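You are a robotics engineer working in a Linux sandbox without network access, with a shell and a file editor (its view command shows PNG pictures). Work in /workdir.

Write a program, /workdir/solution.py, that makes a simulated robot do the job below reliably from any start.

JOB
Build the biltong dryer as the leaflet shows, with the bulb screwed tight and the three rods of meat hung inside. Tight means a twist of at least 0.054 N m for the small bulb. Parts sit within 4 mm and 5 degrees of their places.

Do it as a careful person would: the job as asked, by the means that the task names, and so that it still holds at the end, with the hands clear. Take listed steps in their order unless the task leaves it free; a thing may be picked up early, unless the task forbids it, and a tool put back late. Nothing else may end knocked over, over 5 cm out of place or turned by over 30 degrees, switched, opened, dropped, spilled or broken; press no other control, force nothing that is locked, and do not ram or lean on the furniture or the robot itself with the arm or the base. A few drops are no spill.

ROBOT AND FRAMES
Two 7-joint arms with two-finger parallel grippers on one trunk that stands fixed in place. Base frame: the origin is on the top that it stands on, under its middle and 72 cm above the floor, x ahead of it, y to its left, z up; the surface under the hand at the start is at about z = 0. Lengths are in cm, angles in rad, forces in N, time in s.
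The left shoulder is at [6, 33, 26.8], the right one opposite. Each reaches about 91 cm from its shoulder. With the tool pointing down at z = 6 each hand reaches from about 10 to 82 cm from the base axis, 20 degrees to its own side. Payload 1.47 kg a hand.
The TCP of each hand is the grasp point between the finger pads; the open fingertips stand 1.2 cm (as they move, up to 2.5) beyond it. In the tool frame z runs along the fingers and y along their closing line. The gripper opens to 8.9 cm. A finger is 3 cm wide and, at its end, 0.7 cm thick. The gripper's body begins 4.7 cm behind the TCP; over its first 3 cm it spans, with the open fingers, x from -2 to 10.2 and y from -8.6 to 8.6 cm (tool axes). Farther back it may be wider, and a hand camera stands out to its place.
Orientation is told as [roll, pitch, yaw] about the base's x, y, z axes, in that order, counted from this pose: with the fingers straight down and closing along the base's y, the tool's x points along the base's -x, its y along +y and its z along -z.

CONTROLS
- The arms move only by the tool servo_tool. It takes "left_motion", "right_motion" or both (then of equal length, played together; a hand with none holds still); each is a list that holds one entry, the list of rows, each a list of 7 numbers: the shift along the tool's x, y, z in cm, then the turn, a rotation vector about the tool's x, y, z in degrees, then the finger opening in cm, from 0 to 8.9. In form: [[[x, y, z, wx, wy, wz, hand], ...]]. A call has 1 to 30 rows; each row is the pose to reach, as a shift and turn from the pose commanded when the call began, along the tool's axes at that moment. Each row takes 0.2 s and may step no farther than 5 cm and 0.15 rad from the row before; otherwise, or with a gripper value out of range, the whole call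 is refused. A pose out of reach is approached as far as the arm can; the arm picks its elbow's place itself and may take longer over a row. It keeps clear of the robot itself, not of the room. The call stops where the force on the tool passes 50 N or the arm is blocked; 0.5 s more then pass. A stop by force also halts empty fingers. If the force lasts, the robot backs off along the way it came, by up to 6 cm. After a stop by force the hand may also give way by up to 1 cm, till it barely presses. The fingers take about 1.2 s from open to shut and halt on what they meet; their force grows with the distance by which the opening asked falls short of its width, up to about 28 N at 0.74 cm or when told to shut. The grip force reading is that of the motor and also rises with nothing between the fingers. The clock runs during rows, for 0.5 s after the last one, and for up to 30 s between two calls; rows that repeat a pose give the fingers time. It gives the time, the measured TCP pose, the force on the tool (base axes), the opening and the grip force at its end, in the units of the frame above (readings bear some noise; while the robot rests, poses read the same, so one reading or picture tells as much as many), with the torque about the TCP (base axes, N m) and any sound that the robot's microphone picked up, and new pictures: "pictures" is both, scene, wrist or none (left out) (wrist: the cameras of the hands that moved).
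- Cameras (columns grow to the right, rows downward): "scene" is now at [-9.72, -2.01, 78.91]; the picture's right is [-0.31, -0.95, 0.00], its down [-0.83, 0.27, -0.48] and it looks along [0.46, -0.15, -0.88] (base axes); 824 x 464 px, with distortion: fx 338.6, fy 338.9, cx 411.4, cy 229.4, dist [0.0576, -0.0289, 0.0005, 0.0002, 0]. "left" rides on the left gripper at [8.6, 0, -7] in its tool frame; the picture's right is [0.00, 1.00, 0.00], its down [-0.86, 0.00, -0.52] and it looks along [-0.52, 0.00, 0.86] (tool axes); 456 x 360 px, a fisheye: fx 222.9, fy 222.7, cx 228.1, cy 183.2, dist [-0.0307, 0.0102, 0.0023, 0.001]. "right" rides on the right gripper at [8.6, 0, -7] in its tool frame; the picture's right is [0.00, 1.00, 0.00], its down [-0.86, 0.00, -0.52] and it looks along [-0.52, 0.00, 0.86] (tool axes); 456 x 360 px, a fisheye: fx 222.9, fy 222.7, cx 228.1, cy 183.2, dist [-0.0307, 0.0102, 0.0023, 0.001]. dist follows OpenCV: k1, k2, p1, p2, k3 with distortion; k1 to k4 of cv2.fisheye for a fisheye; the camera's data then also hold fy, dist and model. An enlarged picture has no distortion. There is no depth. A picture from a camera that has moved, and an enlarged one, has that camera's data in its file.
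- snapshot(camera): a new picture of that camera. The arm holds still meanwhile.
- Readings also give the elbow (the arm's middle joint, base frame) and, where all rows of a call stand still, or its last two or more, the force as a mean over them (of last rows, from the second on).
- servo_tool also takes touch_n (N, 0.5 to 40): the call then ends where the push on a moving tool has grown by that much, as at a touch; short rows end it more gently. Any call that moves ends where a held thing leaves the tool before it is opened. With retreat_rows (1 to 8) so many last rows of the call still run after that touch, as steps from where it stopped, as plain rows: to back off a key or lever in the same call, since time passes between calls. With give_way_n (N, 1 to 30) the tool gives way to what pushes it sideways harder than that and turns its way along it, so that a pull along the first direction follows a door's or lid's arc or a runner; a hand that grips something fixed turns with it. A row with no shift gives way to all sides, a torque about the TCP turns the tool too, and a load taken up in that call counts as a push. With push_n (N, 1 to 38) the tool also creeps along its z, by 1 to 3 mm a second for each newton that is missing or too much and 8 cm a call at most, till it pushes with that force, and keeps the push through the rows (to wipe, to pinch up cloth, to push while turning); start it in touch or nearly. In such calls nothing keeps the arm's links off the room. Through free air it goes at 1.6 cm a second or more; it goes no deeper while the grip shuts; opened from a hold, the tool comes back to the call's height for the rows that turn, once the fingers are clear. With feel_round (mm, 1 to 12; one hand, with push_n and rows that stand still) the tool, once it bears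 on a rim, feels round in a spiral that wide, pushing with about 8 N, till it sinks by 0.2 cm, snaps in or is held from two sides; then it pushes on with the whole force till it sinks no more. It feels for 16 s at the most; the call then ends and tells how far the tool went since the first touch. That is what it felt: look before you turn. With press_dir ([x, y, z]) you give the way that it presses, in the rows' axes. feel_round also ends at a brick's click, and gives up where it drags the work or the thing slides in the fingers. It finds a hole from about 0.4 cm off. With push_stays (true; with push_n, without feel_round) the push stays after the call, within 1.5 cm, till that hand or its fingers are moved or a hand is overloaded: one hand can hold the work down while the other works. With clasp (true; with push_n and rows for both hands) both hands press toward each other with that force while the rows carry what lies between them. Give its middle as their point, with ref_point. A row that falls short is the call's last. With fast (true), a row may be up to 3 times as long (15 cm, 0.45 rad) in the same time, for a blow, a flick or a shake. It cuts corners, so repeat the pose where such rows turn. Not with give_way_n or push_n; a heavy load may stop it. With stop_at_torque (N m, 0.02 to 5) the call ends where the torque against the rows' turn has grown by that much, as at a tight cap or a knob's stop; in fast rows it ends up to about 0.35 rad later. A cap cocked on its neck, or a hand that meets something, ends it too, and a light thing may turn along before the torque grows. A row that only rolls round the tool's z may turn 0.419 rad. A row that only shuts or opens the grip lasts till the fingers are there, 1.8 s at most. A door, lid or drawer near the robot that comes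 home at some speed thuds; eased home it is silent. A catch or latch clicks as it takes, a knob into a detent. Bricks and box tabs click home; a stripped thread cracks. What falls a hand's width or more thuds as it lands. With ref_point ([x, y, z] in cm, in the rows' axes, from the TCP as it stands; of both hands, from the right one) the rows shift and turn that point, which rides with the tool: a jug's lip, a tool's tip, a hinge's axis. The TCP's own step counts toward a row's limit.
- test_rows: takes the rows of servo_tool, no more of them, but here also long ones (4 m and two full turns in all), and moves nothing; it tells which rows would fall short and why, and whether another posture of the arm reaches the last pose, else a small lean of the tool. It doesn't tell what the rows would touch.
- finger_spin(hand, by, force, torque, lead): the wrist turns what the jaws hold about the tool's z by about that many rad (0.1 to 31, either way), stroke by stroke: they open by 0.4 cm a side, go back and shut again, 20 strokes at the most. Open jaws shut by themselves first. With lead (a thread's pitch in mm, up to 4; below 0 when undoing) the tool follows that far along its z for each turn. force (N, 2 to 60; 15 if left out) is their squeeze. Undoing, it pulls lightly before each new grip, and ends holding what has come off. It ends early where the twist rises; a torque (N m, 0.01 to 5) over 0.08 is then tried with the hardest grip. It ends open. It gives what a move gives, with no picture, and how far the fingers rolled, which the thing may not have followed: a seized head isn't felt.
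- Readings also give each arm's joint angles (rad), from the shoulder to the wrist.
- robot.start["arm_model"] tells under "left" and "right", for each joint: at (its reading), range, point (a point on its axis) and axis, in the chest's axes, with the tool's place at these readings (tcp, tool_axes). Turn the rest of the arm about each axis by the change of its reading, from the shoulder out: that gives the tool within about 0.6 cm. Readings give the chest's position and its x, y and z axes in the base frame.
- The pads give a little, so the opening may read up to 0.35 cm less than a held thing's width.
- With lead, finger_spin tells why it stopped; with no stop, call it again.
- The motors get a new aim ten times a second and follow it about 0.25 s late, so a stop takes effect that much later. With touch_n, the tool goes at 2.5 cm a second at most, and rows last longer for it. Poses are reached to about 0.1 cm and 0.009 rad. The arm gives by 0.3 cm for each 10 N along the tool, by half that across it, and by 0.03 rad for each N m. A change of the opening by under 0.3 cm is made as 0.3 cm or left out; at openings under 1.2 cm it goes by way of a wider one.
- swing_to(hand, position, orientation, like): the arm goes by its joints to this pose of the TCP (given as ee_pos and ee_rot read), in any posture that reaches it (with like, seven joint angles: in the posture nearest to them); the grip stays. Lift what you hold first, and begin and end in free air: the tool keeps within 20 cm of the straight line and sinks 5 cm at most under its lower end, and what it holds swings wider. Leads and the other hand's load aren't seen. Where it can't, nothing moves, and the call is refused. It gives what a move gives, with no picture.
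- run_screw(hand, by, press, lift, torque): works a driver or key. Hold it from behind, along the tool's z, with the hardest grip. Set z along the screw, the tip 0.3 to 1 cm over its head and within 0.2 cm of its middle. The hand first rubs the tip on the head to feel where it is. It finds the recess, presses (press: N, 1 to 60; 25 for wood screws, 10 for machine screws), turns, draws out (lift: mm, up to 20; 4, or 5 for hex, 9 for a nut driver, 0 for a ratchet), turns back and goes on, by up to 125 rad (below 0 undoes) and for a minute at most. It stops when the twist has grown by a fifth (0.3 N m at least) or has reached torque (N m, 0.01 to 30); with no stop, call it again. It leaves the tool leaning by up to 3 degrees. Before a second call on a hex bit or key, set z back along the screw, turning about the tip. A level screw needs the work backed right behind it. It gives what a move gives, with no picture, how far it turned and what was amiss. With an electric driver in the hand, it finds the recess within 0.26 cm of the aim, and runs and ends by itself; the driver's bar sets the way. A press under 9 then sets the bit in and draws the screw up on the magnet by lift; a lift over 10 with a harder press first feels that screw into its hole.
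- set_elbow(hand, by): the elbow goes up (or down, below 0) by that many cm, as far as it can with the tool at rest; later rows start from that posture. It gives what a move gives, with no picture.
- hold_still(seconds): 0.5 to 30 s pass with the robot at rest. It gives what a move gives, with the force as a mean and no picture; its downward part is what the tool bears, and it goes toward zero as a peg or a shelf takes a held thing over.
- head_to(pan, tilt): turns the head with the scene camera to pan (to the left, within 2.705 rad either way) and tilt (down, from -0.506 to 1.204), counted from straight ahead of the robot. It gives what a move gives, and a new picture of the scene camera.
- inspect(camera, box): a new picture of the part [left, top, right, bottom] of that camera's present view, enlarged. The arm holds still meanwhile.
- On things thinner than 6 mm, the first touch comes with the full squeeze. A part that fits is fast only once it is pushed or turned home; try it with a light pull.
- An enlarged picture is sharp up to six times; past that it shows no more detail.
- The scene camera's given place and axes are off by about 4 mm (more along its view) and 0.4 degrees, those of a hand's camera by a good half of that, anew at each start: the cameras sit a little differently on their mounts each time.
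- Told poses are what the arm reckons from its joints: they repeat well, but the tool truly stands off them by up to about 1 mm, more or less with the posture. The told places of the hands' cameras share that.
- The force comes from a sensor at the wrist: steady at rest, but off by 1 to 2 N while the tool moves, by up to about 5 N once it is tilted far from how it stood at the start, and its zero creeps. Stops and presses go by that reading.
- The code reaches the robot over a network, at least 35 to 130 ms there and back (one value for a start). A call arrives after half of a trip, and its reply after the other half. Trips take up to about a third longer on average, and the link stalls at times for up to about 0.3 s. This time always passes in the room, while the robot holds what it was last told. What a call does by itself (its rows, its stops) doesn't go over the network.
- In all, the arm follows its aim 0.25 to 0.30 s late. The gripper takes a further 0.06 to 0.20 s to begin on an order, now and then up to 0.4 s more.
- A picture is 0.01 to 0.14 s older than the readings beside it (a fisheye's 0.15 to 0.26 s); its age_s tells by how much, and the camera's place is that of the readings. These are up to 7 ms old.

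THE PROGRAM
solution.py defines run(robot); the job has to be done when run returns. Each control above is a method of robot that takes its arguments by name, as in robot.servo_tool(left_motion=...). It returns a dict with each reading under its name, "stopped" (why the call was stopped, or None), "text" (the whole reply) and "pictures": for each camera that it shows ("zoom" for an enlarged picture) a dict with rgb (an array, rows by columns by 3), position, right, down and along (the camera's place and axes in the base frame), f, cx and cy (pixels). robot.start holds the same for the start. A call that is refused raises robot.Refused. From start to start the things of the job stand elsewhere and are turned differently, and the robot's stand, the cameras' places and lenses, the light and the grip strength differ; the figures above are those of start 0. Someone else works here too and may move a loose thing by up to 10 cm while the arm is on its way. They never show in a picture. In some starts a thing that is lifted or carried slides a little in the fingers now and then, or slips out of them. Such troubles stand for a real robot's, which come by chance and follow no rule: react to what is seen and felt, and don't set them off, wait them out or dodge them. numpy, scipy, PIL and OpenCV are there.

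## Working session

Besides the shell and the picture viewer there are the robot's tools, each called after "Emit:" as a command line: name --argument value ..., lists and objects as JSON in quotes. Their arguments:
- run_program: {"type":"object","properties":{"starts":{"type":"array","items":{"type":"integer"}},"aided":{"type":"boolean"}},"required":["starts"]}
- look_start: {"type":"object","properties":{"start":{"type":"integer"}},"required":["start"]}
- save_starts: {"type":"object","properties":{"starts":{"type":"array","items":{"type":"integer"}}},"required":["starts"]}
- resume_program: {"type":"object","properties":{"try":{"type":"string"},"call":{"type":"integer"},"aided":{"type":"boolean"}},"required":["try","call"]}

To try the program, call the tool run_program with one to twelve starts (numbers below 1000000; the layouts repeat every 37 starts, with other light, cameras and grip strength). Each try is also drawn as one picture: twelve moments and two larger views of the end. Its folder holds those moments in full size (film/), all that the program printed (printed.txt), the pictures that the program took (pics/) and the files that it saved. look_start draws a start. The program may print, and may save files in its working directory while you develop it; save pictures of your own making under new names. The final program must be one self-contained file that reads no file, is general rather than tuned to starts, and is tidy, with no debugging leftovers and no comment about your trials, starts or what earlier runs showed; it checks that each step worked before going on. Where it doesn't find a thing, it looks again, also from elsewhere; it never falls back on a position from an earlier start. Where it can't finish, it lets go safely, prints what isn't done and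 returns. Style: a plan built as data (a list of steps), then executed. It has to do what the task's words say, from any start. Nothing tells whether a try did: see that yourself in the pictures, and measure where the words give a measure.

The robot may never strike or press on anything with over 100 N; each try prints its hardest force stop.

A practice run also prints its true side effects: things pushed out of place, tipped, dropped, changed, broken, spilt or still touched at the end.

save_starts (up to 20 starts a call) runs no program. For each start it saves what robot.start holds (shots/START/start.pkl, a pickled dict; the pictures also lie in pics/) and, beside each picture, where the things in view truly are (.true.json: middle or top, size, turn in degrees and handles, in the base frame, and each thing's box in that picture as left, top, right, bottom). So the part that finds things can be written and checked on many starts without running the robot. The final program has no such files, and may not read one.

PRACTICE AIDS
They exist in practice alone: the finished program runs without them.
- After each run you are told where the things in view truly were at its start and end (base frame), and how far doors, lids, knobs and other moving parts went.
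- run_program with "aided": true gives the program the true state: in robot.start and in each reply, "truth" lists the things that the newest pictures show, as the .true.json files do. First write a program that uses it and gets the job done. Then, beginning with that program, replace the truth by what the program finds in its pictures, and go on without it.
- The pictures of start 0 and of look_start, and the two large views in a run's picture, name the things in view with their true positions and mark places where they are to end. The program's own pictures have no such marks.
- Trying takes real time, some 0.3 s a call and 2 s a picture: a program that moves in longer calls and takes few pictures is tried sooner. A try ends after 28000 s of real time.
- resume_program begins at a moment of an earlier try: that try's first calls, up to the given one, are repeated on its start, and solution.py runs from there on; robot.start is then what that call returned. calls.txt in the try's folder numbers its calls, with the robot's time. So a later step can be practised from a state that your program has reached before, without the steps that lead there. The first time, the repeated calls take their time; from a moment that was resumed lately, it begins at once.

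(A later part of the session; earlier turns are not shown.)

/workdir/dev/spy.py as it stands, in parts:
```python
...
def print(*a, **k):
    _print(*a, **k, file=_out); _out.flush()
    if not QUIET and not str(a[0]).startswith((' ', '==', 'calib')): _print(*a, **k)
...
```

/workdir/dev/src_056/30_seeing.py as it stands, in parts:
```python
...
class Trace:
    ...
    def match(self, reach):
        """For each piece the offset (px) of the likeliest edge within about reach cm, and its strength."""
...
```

Emit:
run_program --starts '[0,1,2,3,5,7,8,9]' --aided true

```text
start 0: the program ran to its end; ended at 1137 s after 505 calls; force stops 0; side effects: none; picture: runs/061_start0/film.png
truly, at the start (base frame, cm): dryer base middle [31.0, -13.5, 2.2], turned -90.0 degrees; bulb guard middle [14.9, 19.5, 3.3], turned 173.0 degrees; drip dish middle [19.7, 35.7, 1.7], turned -165.0 degrees; end board middle [48.1, 23.0, 8.1], turned 180.0 degrees; window pane middle [39.5, 23.0, 7.4], turned -90.0 degrees; drip dish middle [32.5, 38.8, 1.8], turned 174.0 degrees; end board middle [52.7, 23.0, 8.1], turned 180.0 degrees; window pane middle [43.7, 23.0, 7.4], turned -90.0 degrees; rod of biltong middle [44.6, -51.1, 8.6], turned -88.0 degrees; rod of biltong middle [48.8, -51.0, 8.6], turned -88.0 degrees; rod of biltong middle [53.0, -50.8, 8.6], turned -88.0 degrees; dryer lid middle [23.8, -55.3, 2.3], turned -5.0 degrees; round fan middle [25.5, 16.0, 2.2], turned -90.0 degrees; small bulb middle [34.1, 19.0, 3.3], turned -90.0 degrees; biltong dryer leaflet middle [53.3, -14.1, 13.3], turned -89.0 degrees; panel rack middle [38.5, 23.0, 1.6], turned -90.0 degrees
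truly, at the end (base frame, cm): dryer base middle [31.0, -13.5, 2.2], turned -90.0 degrees; bulb guard middle [30.5, -14.1, 6.0], turned -66.0 degrees; drip dish middle [31.1, -6.8, 2.3], turned -90.0 degrees; end board middle [31.2, -25.0, 8.4], turned 90.0 degrees; window pane middle [39.6, 23.0, 7.4], turned -90.0 degrees; drip dish middle [31.2, -20.4, 2.3], turned 90.0 degrees; end board middle [37.7, -3.9, 3.4], turned -180.0 degrees; window pane middle [43.7, 23.0, 7.4], turned -90.0 degrees; rod of biltong middle [44.6, -51.1, 8.6], turned -88.0 degrees; rod of biltong middle [48.8, -51.0, 8.6], turned -88.0 degrees; rod of biltong middle [53.0, -50.8, 8.6], turned -88.0 degrees; dryer lid middle [23.8, -55.3, 2.3], turned -5.0 degrees; round fan middle [25.3, 16.2, 2.2], turned -88.0 degrees; small bulb middle [34.1, 19.0, 3.3], turned -90.0 degrees; rod stand middle [39.6, -51.3, 7.1], turned -88.0 degrees; panel rack middle [38.5, 23.0, 1.6], turned -90.0 degrees

start 1: the program ran to its end; ended at 695 s after 324 calls; force stops 0; side effects: dry dish was dropped, not set down; dry guard was dropped, not set down; dry end was dropped, not set down; picture: runs/061_start1/film.png
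truly, at the start (base frame, cm): dryer base middle [31.0, -13.5, 2.2], turned -90.0 degrees; bulb guard middle [61.7, 23.4, 3.3], turned -132.0 degrees; drip dish middle [26.2, 39.8, 1.7], turned -177.0 degrees; end board middle [48.1, 23.0, 8.1], turned 180.0 degrees; window pane middle [39.5, 23.0, 7.4], turned -90.0 degrees; drip dish middle [27.6, 29.1, 2.0], turned 97.0 degrees; end board middle [52.7, 23.0, 8.1], turned 180.0 degrees; window pane middle [43.7, 23.0, 7.4], turned -90.0 degrees; rod of biltong middle [36.4, -54.1, 8.6], turned -89.0 degrees; rod of biltong middle [40.6, -54.0, 8.6], turned -89.0 degrees; rod of biltong middle [44.8, -53.9, 8.6], turned -89.0 degrees; dryer lid middle [16.5, -60.1, 2.3], turned -23.0 degrees; round fan middle [18.9, 16.8, 1.5], turned 45.0 degrees; small bulb middle [34.1, 19.0, 3.3], turned -90.0 degrees; biltong dryer leaflet middle [55.7, -14.8, 13.3], turned -87.0 degrees; panel rack middle [38.5, 23.0, 1.6], turned -90.0 degrees
truly, at the end (base frame, cm): dryer base middle [31.0, -13.5, 2.2], turned -90.0 degrees; bulb guard middle [31.2, -13.5, 5.7], turned 180.0 degrees; drip dish middle [31.2, -20.3, 2.3], turned 90.0 degrees; end board middle [31.9, -33.1, 2.2], turned -90.0 degrees; window pane middle [39.5, 23.0, 7.4], turned -90.0 degrees; drip dish middle [31.2, -6.7, 2.3], turned 90.0 degrees; end board middle [52.7, 23.0, 8.1], turned 180.0 degrees; window pane middle [43.7, 23.0, 7.4], turned -90.0 degrees; rod of biltong middle [36.4, -54.1, 8.6], turned -89.0 degrees; rod of biltong middle [40.6, -54.0, 8.6], turned -89.0 degrees; rod of biltong middle [44.8, -53.9, 8.6], turned -89.0 degrees; dryer lid middle [16.5, -60.1, 2.3], turned -23.0 degrees; round fan middle [18.9, 16.8, 1.5],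 turned 45.0 degrees; small bulb middle [34.1, 19.0, 3.3], turned -90.0 degrees; rod stand middle [31.4, -54.2, 7.1], turned -89.0 degrees; panel rack middle [38.5, 23.0, 1.6], turned -90.0 degrees

start 2: the program ran to its end; ended at 1040 s after 470 calls; force stops 0; side effects: dry end is still touched; picture: runs/061_start2/film.png
truly, at the start (base frame, cm): dryer base middle [26.0, -8.5, 2.2], turned -90.0 degrees; bulb guard middle [56.9, 26.6, 3.3], turned 130.0 degrees; drip dish middle [22.3, 25.5, 2.0], turned 164.0 degrees; end board middle [43.1, 28.0, 8.1], turned 180.0 degrees; window pane middle [34.5, 28.0, 7.4], turned -90.0 degrees; drip dish middle [25.6, 48.0, 1.3], turned 72.0 degrees; end board middle [47.7, 28.0, 8.1], turned 180.0 degrees; window pane middle [38.7, 28.0, 7.4], turned -90.0 degrees; rod of biltong middle [37.4, -47.9, 8.6], turned -98.0 degrees; rod of biltong middle [41.6, -48.4, 8.6], turned -98.0 degrees; rod of biltong middle [45.7, -49.0, 8.6], turned -98.0 degrees; dryer lid middle [24.3, -46.0, 2.3], turned -98.0 degrees; round fan middle [4.4, 21.6, 1.5], turned -60.0 degrees; small bulb middle [29.1, 24.0, 3.3], turned -90.0 degrees; biltong dryer leaflet middle [48.5, -8.5, 13.3], turned -90.0 degrees; panel rack middle [33.5, 28.0, 1.6], turned -90.0 degrees
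truly, at the end (base frame, cm): dryer base middle [26.1, -8.5, 2.2], turned -90.0 degrees; bulb guard middle [42.5, 18.2, 6.4], turned 115.0 degrees; drip dish middle [26.2, -15.3, 2.3], turned -90.0 degrees; end board middle [15.9, -26.6, 5.2], turned 32.0 degrees; window pane middle [34.5, 28.0, 7.4], turned -90.0 degrees; drip dish middle [26.1, -1.8, 2.3], turned 90.0 degrees; end board middle [47.7, 28.0, 8.1], turned 180.0 degrees; window pane middle [38.7, 28.0, 7.4], turned -90.0 degrees; rod of biltong middle [37.4, -47.9, 8.6], turned -98.0 degrees; rod of biltong middle [41.6, -48.4, 8.6], turned -98.0 degrees; rod of biltong middle [45.7, -49.0, 8.6], turned -98.0 degrees; dryer lid middle [24.3, -46.0, 2.3], turned -98.0 degrees; round fan middle [4.4, 21.6, 1.5], turned -60.0 degrees; small bulb middle [29.1, 24.0, 3.3], turned -90.0 degrees; rod stand middle [32.5, -47.2, 7.1], turned -98.0 degrees; panel rack middle [33.5, 28.0, 1.6], turned -90.0 degrees

start 3: the program ran to its end; ended at 801 s after 431 calls; force stops 0; side effects: none; picture: runs/061_start3/film.png
truly, at the start (base frame, cm): dryer base middle [31.0, -13.5, 2.2], turned -90.0 degrees; bulb guard middle [11.3, 20.9, 3.3], turned -50.0 degrees; drip dish middle [23.9, 37.5, 1.9], turned 76.0 degrees; end board middle [48.1, 23.0, 8.1], turned 180.0 degrees; window pane middle [39.5, 23.0, 7.4], turned -90.0 degrees; drip dish middle [27.3, 25.0, 2.0], turned -90.0 degrees; end board middle [52.7, 23.0, 8.1], turned 180.0 degrees; window pane middle [43.7, 23.0, 7.4], turned -90.0 degrees; rod of biltong middle [42.3, -54.1, 8.6], turned -81.0 degrees; rod of biltong middle [46.5, -53.5, 8.6], turned -81.0 degrees; rod of biltong middle [50.6, -52.8,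 8.6], turned -81.0 degrees; dryer lid middle [29.3, -56.2, 2.3], turned -81.0 degrees; round fan middle [25.5, 16.0, 2.2], turned -90.0 degrees; small bulb middle [34.1, 19.0, 3.3], turned -90.0 degrees; biltong dryer leaflet middle [54.0, -15.0, 13.3], turned -87.0 degrees; panel rack middle [38.5, 23.0, 1.6], turned -90.0 degrees
truly, at the end (base frame, cm): dryer base middle [31.0, -13.5, 2.2], turned -90.0 degrees; bulb guard middle [31.3, -13.5, 5.7], turned 58.0 degrees; drip dish middle [31.3, -20.3, 2.3], turned -90.0 degrees; end board middle [47.3, 4.5, 8.6], turned -177.0 degrees; window pane middle [39.5, 23.0, 7.4], turned -90.0 degrees; drip dish middle [31.1, -6.7, 2.3], turned -89.0 degrees; end board middle [52.7, 23.0, 8.1], turned 180.0 degrees; window pane middle [43.7, 23.0, 7.4], turned -90.0 degrees; rod of biltong middle [42.3, -54.1, 8.6], turned -81.0 degrees; rod of biltong middle [46.5, -53.5, 8.6], turned -81.0 degrees; rod of biltong middle [50.6, -52.8, 8.6], turned -81.0 degrees; dryer lid middle [29.3, -56.2, 2.3], turned -81.0 degrees; round fan middle [25.5, 16.5, 2.2], turned -90.0 degrees; small bulb middle [34.1, 19.0, 3.3], turned -90.0 degrees; rod stand middle [37.4, -54.9, 7.1], turned -81.0 degrees; panel rack middle [38.5, 23.0, 1.6], turned -90.0 degrees

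start 5: the program ran to its end; ended at 723 s after 356 calls; force stops 0; side effects: none; picture: runs/061_start5/film.png
truly, at the start (base frame, cm): dryer base middle [31.0, -8.5, 2.2], turned -90.0 degrees; bulb guard middle [33.3, 17.0, 4.0], turned -90.0 degrees; drip dish middle [24.6, 43.0, 1.9], turned -56.0 degrees; end board middle [48.1, 28.0, 8.1], turned 180.0 degrees; window pane middle [39.5, 28.0, 7.4], turned -90.0 degrees; drip dish middle [17.0, 22.7, 1.3], turned -11.0 degrees; end board middle [52.7, 28.0, 8.1], turned 180.0 degrees; window pane middle [43.7, 28.0, 7.4], turned -90.0 degrees; rod of biltong middle [45.9, -50.5, 8.6], turned -104.0 degrees; rod of biltong middle [49.9, -51.6, 8.6], turned -104.0 degrees; rod of biltong middle [54.0, -52.6, 8.6], turned -104.0 degrees; dryer lid middle [34.2, -51.1, 2.3], turned -99.0 degrees; round fan middle [34.7, 36.1, 2.2], turned -88.0 degrees; small bulb middle [34.1, 24.0, 3.3], turned -90.0 degrees; biltong dryer leaflet middle [53.5, -8.5, 13.3], turned -90.0 degrees; panel rack middle [38.5, 28.0, 1.6], turned -90.0 degrees
truly, at the end (base frame, cm): dryer base middle [31.0, -8.5, 2.2], turned -90.0 degrees; bulb guard middle [31.2, -8.5, 5.7], turned -122.0 degrees; drip dish middle [31.2, -15.2, 2.3], turned -91.0 degrees; end board middle [50.0, 29.4, 9.3], turned -179.0 degrees; window pane middle [39.5, 28.0, 7.4], turned -90.0 degrees; drip dish middle [31.1, -1.7, 2.3], turned 89.0 degrees; end board middle [52.9, 28.0, 8.1], turned 180.0 degrees; window pane middle [43.7, 27.9, 7.4], turned -90.0 degrees; rod of biltong middle [45.9, -50.5, 8.6], turned -104.0 degrees; rod of biltong middle [49.9, -51.6, 8.6], turned -104.0 degrees; rod of biltong middle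 [54.0, -52.6, 8.6], turned -104.0 degrees; dryer lid middle [34.2, -51.1, 2.3], turned -99.0 degrees; round fan middle [34.7, 36.1, 2.2], turned -88.0 degrees; small bulb middle [34.1, 24.0, 3.3], turned -90.0 degrees; rod stand middle [41.0, -49.3, 7.1], turned -104.0 degrees; panel rack middle [38.5, 28.0, 1.6], turned -90.0 degrees

start 7: the program ran to its end; ended at 1750 s after 938 calls; force stops 0; side effects: dry dish was dropped, not set down; dry pane was dropped, not set down; dry fan was dropped, not set down; dry pane was dropped, not set down; picture: runs/061_start7/film.png
truly, at the start (base frame, cm): dryer base middle [26.0, -13.5, 2.2], turned -90.0 degrees; bulb guard middle [22.1, 15.4, 4.0], turned -73.0 degrees; drip dish middle [22.0, 39.6, 1.7], turned 104.0 degrees; end board middle [43.1, 23.0, 8.1], turned 180.0 degrees; window pane middle [34.5, 23.0, 7.4], turned -90.0 degrees; drip dish middle [22.3, 25.0, 2.0], turned -90.0 degrees; end board middle [47.7, 23.0, 8.1], turned 180.0 degrees; window pane middle [38.7, 23.0, 7.4], turned -90.0 degrees; rod of biltong middle [47.5, -52.3, 8.6], turned -96.0 degrees; rod of biltong middle [51.7, -52.8, 8.6], turned -96.0 degrees; rod of biltong middle [55.9, -53.2, 8.6], turned -96.0 degrees; dryer lid middle [26.2, -54.7, 2.3], turned -25.0 degrees; round fan middle [5.7, 14.7, 1.5], turned -95.0 degrees; small bulb middle [29.1, 19.0, 3.3], turned -90.0 degrees; biltong dryer leaflet middle [47.8, -13.7, 13.3], turned -91.0 degrees; panel rack middle [33.5, 23.0, 1.6], turned -90.0 degrees
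truly, at the end (base frame, cm): dryer base middle [26.0, -13.5, 2.2], turned -90.0 degrees; bulb guard middle [26.2, -13.5, 5.7], turned -98.0 degrees; drip dish middle [26.2, -20.2, 2.3], turned -90.0 degrees; end board middle [26.3, -25.0, 8.4], turned 90.0 degrees; window pane middle [30.5, 11.6, 3.6], turned -93.0 degrees; drip dish middle [26.1, -6.7, 2.3], turned 90.0 degrees; end board middle [26.2, -2.0, 8.4], turned -90.0 degrees; window pane middle [20.8, -13.5, 9.1], turned 90.0 degrees; rod of biltong middle [47.5, -52.3, 8.6], turned -96.0 degrees; rod of biltong middle [51.7, -52.8, 8.6], turned -96.0 degrees; rod of biltong middle [55.9, -53.2, 8.6], turned -96.0 degrees; dryer lid middle [26.3, -13.5, 16.6], turned 90.0 degrees; round fan middle [26.3, -13.4, 18.3], turned -132.0 degrees; small bulb middle [29.2, 19.0, 3.3], turned -87.0 degrees; panel rack middle [33.5, 23.0, 1.6], turned -90.0 degrees; rod stand middle [42.6, -51.8, 7.1], turned -96.0 degrees

start 8: the program ran to its end; ended at 1059 s after 459 calls; force stops 0; side effects: none; picture: runs/061_start8/film.png
truly, at the start (base frame, cm): dryer base middle [31.0, -13.5, 2.2], turned -90.0 degrees; bulb guard middle [33.2, 14.0, 4.0], turned -93.0 degrees; drip dish middle [20.1, 37.5, 1.7], turned 54.0 degrees; end board middle [48.4, 24.4, 8.1], turned 177.0 degrees; window pane middle [39.8, 24.7, 7.4], turned -93.0 degrees; drip dish middle [31.4, 34.8, 2.0], turned 29.0 degrees; end board middle [53.0, 24.2, 8.1], turned 177.0 degrees; window pane middle [44.0, 24.6, 7.4], turned -93.0 degrees; rod of biltong middle [42.9, -53.4, 8.6], turned -99.0 degrees; rod of biltong middle [47.1, -54.1, 8.6], turned -99.0 degrees; rod of biltong middle [51.2, -54.7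, 8.6], turned -99.0 degrees; dryer lid middle [29.9, -51.3, 2.3], turned -99.0 degrees; round fan middle [25.5, 18.4, 2.2], turned -93.0 degrees; small bulb middle [34.3, 21.0, 3.3], turned -93.0 degrees; biltong dryer leaflet middle [52.9, -13.0, 13.3], turned -88.0 degrees; panel rack middle [38.8, 24.8, 1.6], turned -93.0 degrees
truly, at the end (base frame, cm): dryer base middle [31.0, -13.5, 2.2], turned -90.0 degrees; bulb guard middle [31.2, -13.5, 5.7], turned -115.0 degrees; drip dish middle [31.1, -6.8, 2.3], turned 90.0 degrees; end board middle [35.9, 4.8, 2.3], turned 90.0 degrees; window pane middle [39.8, 24.8, 7.4], turned -92.0 degrees; drip dish middle [31.2, -20.2, 2.3], turned -90.0 degrees; end board middle [53.0, 24.2, 8.1], turned 178.0 degrees; window pane middle [44.1, 24.6, 7.4], turned -93.0 degrees; rod of biltong middle [42.9, -53.4, 8.6], turned -99.0 degrees; rod of biltong middle [47.1, -54.1, 8.6], turned -99.0 degrees; rod of biltong middle [51.2, -54.7, 8.6], turned -99.0 degrees; dryer lid middle [29.9, -51.3, 2.3], turned -99.0 degrees; round fan middle [25.5, 18.4, 2.2], turned -92.0 degrees; small bulb middle [34.3, 21.0, 3.3], turned -84.0 degrees; rod stand middle [38.0, -52.6, 7.1], turned -99.0 degrees; panel rack middle [38.8, 24.8, 1.6], turned -92.0 degrees

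start 9: the program ran to its end; ended at 1291 s after 642 calls; force stops 0; side effects: dry lid was dropped, not set down; dry dish was dropped, not set down; dry end was dropped, not set down; dry fan was dropped, not set down; picture: runs/061_start9/film.png
truly, at the start (base frame, cm): dryer base middle [31.1, 1.5, 2.2], turned -90.0 degrees; bulb guard middle [34.1, 28.4, 4.0], turned -90.0 degrees; drip dish middle [34.0, 51.2, 2.0], turned -28.0 degrees; end board middle [49.0, 39.3, 8.1], turned 180.0 degrees; window pane middle [40.4, 39.4, 7.4], turned -90.0 degrees; drip dish middle [25.5, 39.1, 2.0], turned -91.0 degrees; end board middle [53.6, 39.3, 8.1], turned 180.0 degrees; window pane middle [44.6, 39.3, 7.4], turned -90.0 degrees; rod of biltong middle [47.1, -39.5, 8.6], turned -102.0 degrees; rod of biltong middle [51.2, -40.3, 8.6], turned -102.0 degrees; rod of biltong middle [55.3, -41.2, 8.6], turned -102.0 degrees; dryer lid middle [25.8, -40.5, 2.1], turned 82.0 degrees; round fan middle [22.5, 52.4, 2.1], turned 122.0 degrees; small bulb middle [35.0, 35.4, 3.3], turned -90.0 degrees; biltong dryer leaflet middle [56.0, 1.3, 13.3], turned -87.0 degrees; panel rack middle [39.4, 39.4, 1.6], turned -90.0 degrees
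truly, at the end (base frame, cm): dryer base middle [31.1, 1.5, 2.2], turned -90.0 degrees; bulb guard middle [31.2, 1.5, 5.7], turned -130.0 degrees; drip dish middle [31.2, -5.2, 2.3], turned 90.0 degrees; end board middle [31.2, -10.0, 8.4], turned 90.0 degrees; drip dish middle [31.3, 8.3, 2.3], turned -90.0 degrees; end board middle [31.3, 13.0, 8.4], turned -90.0 degrees; window pane middle [25.8, 1.5, 9.1], turned -90.0 degrees; rod of biltong middle [47.1, -39.5, 8.6], turned -102.0 degrees; rod of biltong middle [51.2, -40.3, 8.6], turned -102.0 degrees; rod of biltong middle [55.3, -41.2, 8.6], turned -102.0 degrees; dryer lid middle [31.2, 1.5, 16.6], turned 90.0 degrees; round fan middle [31.2, 1.5, 18.3], turned 39.0 degrees; small bulb middle [34.8, 35.4, 3.3], turned -90.0 degrees; rod stand middle [42.2, -38.5, 7.1], turned -102.0 degrees; panel rack middle [39.2, 39.4, 1.6], turned -90.0 degrees
```

```bash
cd /workdir; for s in 0 1 2 3 5 7 8 9; do echo "--- $s"; grep -h "FIT\|FOUND\|RECOV\|GIVE\|^[a-z]\|Traceback" runs/061_start$s/log.txt | grep -v "^calib\|slipped from" | python3 -c "
import sys,re
out=[];fits=[]
for l in sys.stdin:
    l=l.strip()
    if l.startswith('FIT'): p=l.split(); fits.append(p[1]+'/'+p[3]+'/'+p[-1].rstrip(')'))
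    elif l.startswith('FOUND'):
        m=re.match(r'FOUND (\d+) ([a-z ]+) \(.* (t[\d.]+)\) \[([^\]]*)\] (.*) shot',l); c=[float(v) for v in m[4].split()]; T=eval(m[5])
        print(' ',m[1],m[2],'fits',*fits,'-> ',c,m[3],'truth',[(t[0],t[2]) for t in T if t[2]>3 or len(T)==1 or sum((a-b)**2 for a,b in zip(t[0],c))<9]); fits=[]
    elif l.startswith('RECOV') or l.startswith('GIVE'): print(l[:70])
    else: print('    ',l.split(': ')[-1][:60])
"; done
```

```text
--- 0
  21 guard fits 0.73/0.2/t89.9 ->  [16.3, 9.8, 2.7] t89.9 truth [([16.2, 9.7, 2.6], 90)]
RECOVERED 1
  22 dish fits 0.61/0.2/t10.1 ->  [21.4, 34.6, 1.9] t10.1 truth [([21.2, 34.6, 1.9], 10), ([32.5, 38.8, 1.8], 6)]
RECOVERED 2
  23 dish fits 0.73/0.2/t0.5 0.66/23.6/t92.8 0.68/4.8/t89.7 ->  [23.5, 3.0, 1.3] t0.5 truth [([23.5, 3.1, 1.3], 0)]
RECOVERED 3
  24 end board fits 0.75/0.0/t86.1 ->  [29.0, 6.8, 2.3] t86.1 truth [([29.0, 6.8, 2.3], 86)]
RECOVERED 4
  25 end board fits 0.77/0.1/t90.2 ->  [37.7, -4.0, 3.5] t90.2 truth [([37.7, -3.9, 3.4], 90)]
     neither hand can take the end board to its place
  26 end board fits 0.64/0.1/t90.3 ->  [37.7, -3.9, 3.5] t90.3 truth [([37.7, -3.9, 3.4], 90)]
     neither hand can take the end board to its place
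  27 end board fits 0.69/0.2/t89.9 ->  [37.7, -4.0, 3.5] t89.9 truth [([37.7, -3.9, 3.4], 90)]
     neither hand can take the end board to its place
GIVE UP 5 too many attempts to stand the left board in its slot have f
--- 1
  21 guard fits 0.55/0.3/t90.0 ->  [66.3, 30.9, 2.7] t90.0 truth [([66.4, 31.1, 2.6], 90)]
RECOVERED 1
  22 dish fits 0.83/0.1/t0.3 0.58/4.2/t89.2 ->  [29.8, 5.6, 1.3] t0.3 truth [([26.2, 39.8, 1.7], 5), ([29.9, 5.7, 1.3], 0)]
RECOVERED 2
  23 dish fits 0.73/0.2/t0.3 ->  [32.9, 34.5, 2.0] t0.3 truth [([33.1, 34.7, 2.0], 0)]
RECOVERED 3
  24 end board fits 0.91/0.1/t97.1 ->  [31.9, -33.2, 2.2] t97.1 truth [([31.9, -33.1, 2.2], 97)]
     neither hand can take the end board to its place
     neither hand can take the end board to its place
     neither hand can take the end board to its place
GIVE UP 4 too many attempts to stand the right board in its slot have 
--- 2
  21 guard fits 0.77/0.1/t0.4 ->  [42.4, 18.2, 6.3] t0.4 truth [([42.5, 18.2, 6.4], 0)]
     neither hand can take the guard to its place
  22 guard fits 0.78/0.0/t0.0 ->  [42.5, 18.2, 6.4] t0.0 truth [([42.5, 18.2, 6.4], 0)]
     neither hand can take the guard to its place
  23 guard fits 0.80/0.1/t0.3 0.79/0.1/t0.3 0.24/43.5/t7.4 ->  [42.5, 18.2, 6.3] t0.3 truth [([42.5, 18.2, 6.4], 0)]
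     neither hand can take the guard to its place
GIVE UP 1 too many attempts to set the guard over the bulb have failed
  24 dish fits 0.67/0.1/t7.8 ->  [26.5, 44.0, 1.9] t7.8 truth [([26.6, 44.0, 1.8], 7)]
RECOVERED 2
  25 dish fits 0.77/0.1/t0.6 0.79/5.6/t85.7 0.50/11.6/t110.0 ->  [28.3, 8.1, 1.4] t0.6 truth [([28.3, 8.2, 1.3], 0)]
RECOVERED 3
  26 end board fits ->  [26.3, -20.0, 7.4] t0.0 truth [([15.9, -26.6, 5.2], 90)]
GIVE UP 4 the end board is nowhere to be seen
--- 3
  21 guard fits 0.76/0.2/t179.4 ->  [29.4, 12.5, 4.1] t179.4 truth [([29.5, 12.6, 4.0], 180)]
RECOVERED 1
  22 dish fits 0.80/0.2/t0.2 ->  [28.2, 23.8, 2.2] t0.2 truth [([23.9, 37.5, 1.9], 10), ([28.3, 23.9, 2.0], 0)]
RECOVERED 2
  23 dish fits 0.61/0.3/t10.3 ->  [37.9, 6.0, 1.4] t10.3 truth [([38.1, 5.9, 1.7], 172)]
     the dish lies the other way up
RECOVERED 3
  24 end board fits ->  [42.4, 6.8, 7.4] t0.0 truth [([47.3, 4.5, 8.6], 55)]
GIVE UP 4 the end board is nowhere to be seen
--- 5
  21 guard fits 0.86/0.2/t12.3 ->  [30.2, 12.8, 3.6] t12.3 truth [([30.3, 12.8, 3.8], 13)]
RECOVERED 1
  22 dish fits 0.69/0.2/t5.6 0.51/28.1/t88.2 ->  [20.8, 15.9, 2.1] t5.6 truth [([24.6, 43.0, 1.9], 7), ([21.0, 15.9, 1.9], 7)]
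RECOVERED 2
  23 dish fits 0.63/0.1/t15.8 ->  [34.0, 18.5, 3.4] t15.8 truth [([34.0, 18.6, 3.3], 16)]
RECOVERED 3
  24 end board fits ->  [44.4, 16.9, 7.4] t0.0 truth [([50.0, 29.4, 9.3], 88)]
GIVE UP 4 the end board is nowhere to be seen
--- 7
  21 guard fits 0.87/0.1/t12.7 ->  [24.7, 7.8, 3.8] t12.7 truth [([24.7, 7.8, 3.8], 13)]
RECOVERED 1
RECOVERED 2
  22 dish fits 0.70/0.1/t0.5 ->  [26.9, 36.4, 2.1] t0.5 truth [([26.9, 36.4, 2.0], 0)]
RECOVERED 3
  23 pane fits 0.69/0.2/t92.3 0.41/11.1/t27.5 ->  [30.1, 13.1, 4.1] t92.3 truth [([30.1, 13.2, 4.0], 92)]
     the pane was not where it had been
  24 pane fits 0.49/6.7/t99.5 0.41/7.3/t0.5 0.47/0.7/t90.6 ->  [43.4, 24.1, 2.7] t99.5 truth [([30.4, 12.6, 3.9], 91)]
     neither hand can take the pane to its place
  25 pane fits 0.51/7.2/t113.9 0.73/0.1/t91.2 0.32/18.6/t61.2 0.46/51.3/t1.1 0.42/55.7/t1.5 0.60/47.8/t5.1 ->  [70.1, -13.9, 6.7] t5.1 truth [([30.4, 12.6, 3.9], 91)]
     neither hand can take the pane to its place
GIVE UP 6 too many attempts to slide the far pane down its grooves hav
  26 pane fits 0.74/0.1/t91.2 0.50/29.7/t80.2 ->  [30.3, 12.0, 3.8] t91.2 truth [([30.3, 12.1, 3.7], 91), ([36.4, 2.6, 7.9], 26)]
     the pane was not where it had been
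  27 pane fits 0.64/0.1/t25.6 0.42/14.0/t90.2 0.34/16.8/t100.7 ->  [36.4, 2.5, 8.0] t25.6 truth [([30.5, 11.6, 3.6], 90), ([36.4, 2.6, 7.9], 26)]
RECOVERED 7
  28 lid fits 0.89/0.2/t4.3 ->  [28.1, -25.4, 17.1] t4.3 truth [([28.1, -25.4, 16.9], 4)]
RECOVERED 11
  29 fan fits 0.82/99.0/t179.6 0.77/99.0/t110.4 0.50/99.0/t109.9 ->  [15.4, -5.7, 1.7] t179.6 truth []
RECOVERED 12
--- 8
  21 guard fits 0.78/0.2/t89.8 ->  [29.1, 6.4, 2.6] t89.8 truth [([29.1, 6.2, 2.6], 90)]
RECOVERED 1
  22 dish fits 0.74/0.1/t0.1 0.70/17.1/t88.3 ->  [31.5, 12.2, 2.0] t0.1 truth [([31.6, 12.2, 2.0], 0)]
RECOVERED 2
  23 dish fits 0.63/0.4/t1.5 0.61/22.7/t88.2 ->  [28.0, 28.3, 1.6] t1.5 truth [([28.1, 28.3, 2.0], 180)]
     the dish lies the other way up
RECOVERED 3
  24 end board fits 0.76/0.1/t90.1 ->  [35.8, 4.8, 2.3] t90.1 truth [([35.9, 4.8, 2.3], 90)]
     neither hand can take the end board to its place
  25 end board fits 0.75/0.1/t90.1 ->  [35.8, 4.8, 2.3] t90.1 truth [([35.9, 4.8, 2.3], 90)]
     neither hand can take the end board to its place
  26 end board fits 0.69/0.1/t90.2 ->  [35.8, 4.8, 2.3] t90.2 truth [([35.9, 4.8, 2.3], 90)]
     neither hand can take the end board to its place
GIVE UP 4 too many attempts to stand the right board in its slot have 
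--- 9
  21 guard fits 0.88/0.2/t9.8 ->  [30.8, 23.5, 3.5] t9.8 truth [([30.7, 23.5, 3.7], 10)]
RECOVERED 1
  22 dish fits 0.86/0.0/t0.4 0.60/6.0/t77.9 ->  [31.3, 19.0, 1.3] t0.4 truth [([31.3, 19.0, 1.3], 0)]
RECOVERED 2
  23 dish fits 0.83/0.1/t5.9 0.55/13.5/t87.5 ->  [45.5, -23.3, 1.8] t5.9 truth [([45.5, -23.2, 1.8], 6)]
RECOVERED 3
RECOVERED 4
  24 end board fits 0.90/0.0/t38.8 ->  [43.8, 22.3, 6.1] t38.8 truth [([43.8, 22.3, 6.1], 39)]
RECOVERED 5
  25 lid fits 0.90/0.1/t0.1 ->  [35.4, -28.4, 2.3] t0.1 truth [([35.4, -28.4, 2.3], 0)]
RECOVERED 11
  26 fan fits 0.81/0.1/t179.6 0.55/17.3/t85.3 ->  [38.0, 19.8, 1.4] t179.6 truth [([38.1, 19.8, 1.5], 180)]
RECOVERED 12
```

```bash
cd /workdir && ls && ls src dev | head -150 && wc -l src/*.py && cat dev/final.sh dev/z.sh dev/y.sh
```

```text
__pycache__
dev
pics
runs
shots
solution.py
src
start0
tab.py
tab.txt
dev:
basic.py
body.py
body_carry.py
body_damp.py
body_damp2.py
body_damp3.py
body_damp4.py
body_drop2.py
body_drop3.py
body_drop4.py
body_drop5.py
body_lost.py
body_swing.py
e10.py
e11.py
e12.py
e13.py
e14.py
e15.py
e16.py
e17.py
e9.py
ed.py
eng.py
fake.py
final.sh
grid_body.py
hand0.py
io_.py
kit0.py
lost.sh
mk.sh
mont.py
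probe_data.py
rect.py
rectv.py
refine.py
solution_035.py
solution_037.py
solution_052.py
solution_056.py
spy.py
src_018
src_021
src_024
src_028
src_029
src_031
src_033
src_034
src_035
src_037
src_040
src_046
src_052
src_056
src_pre_tidy
st.py
t1.py
t10.py
t11.py
t12.py
t13.py
t14.py
t15.py
t16.py
t17.py
t18.py
t19.py
t2.py
t20.py
t3.py
t4.py
t45.py
t5.py
t50.py
t51.py
t52.py
t53.py
t6.py
t60.py
t61.py
t62.py
t63.py
t64.py
t65.py
t7.py
t70.py
t71.py
t72.py
t73.py
t8.py
t9.py
where.py
x.sh
y.sh
z.sh

src:
00_head.py
10_poses.py
20_shapes.py
25_gripper.py
27_kit.py
30_seeing.py
40_hand.py
45_kinds.py
50_bench.py
55_plan.py
60_build.py
90_run.py
   22 src/00_head.py
   98 src/10_poses.py
  132 src/20_shapes.py
   57 src/25_gripper.py
  164 src/27_kit.py
  287 src/30_seeing.py
  208 src/40_hand.py
  139 src/45_kinds.py
  226 src/50_bench.py
  125 src/55_plan.py
  510 src/60_build.py
   13 src/90_run.py
 1981 total
#!/bin/bash
# final build: concatenates the sources without the debug lines
cd /workdir
python3 - <<'PY'
import glob, re
parts = []
for name in sorted(glob.glob('src/*.py')):
    lines = [line for line in open(name).read().split('\n') if not line.rstrip().endswith('#DBG')]
    parts.append('\n'.join(lines).strip('\n'))
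open('solution.py', 'w').write('\n\n\n'.join(parts) + '\n')
PY
python3 -m py_compile solution.py && wc solution.py && awk 'length > 120' solution.py | wc -l
#!/bin/bash
# step build: z.sh FIRST LAST [run folder to resume from]
cd /workdir; python3 -c "import sys;print(open('dev/body.py').read()%($1,$2,'$3'))" | dev/y.sh
if [ -n "$3" ]; then python3 -c "import pickle;print('resume at call',pickle.load(open('runs/$3/state_%02d.pkl'%$1,'rb'))['calls'])"; fi
#!/bin/bash
# experiment build: y.sh < body
cd /workdir; cat src/*.py dev/spy.py - > solution.py; python3 -m py_compile solution.py
```

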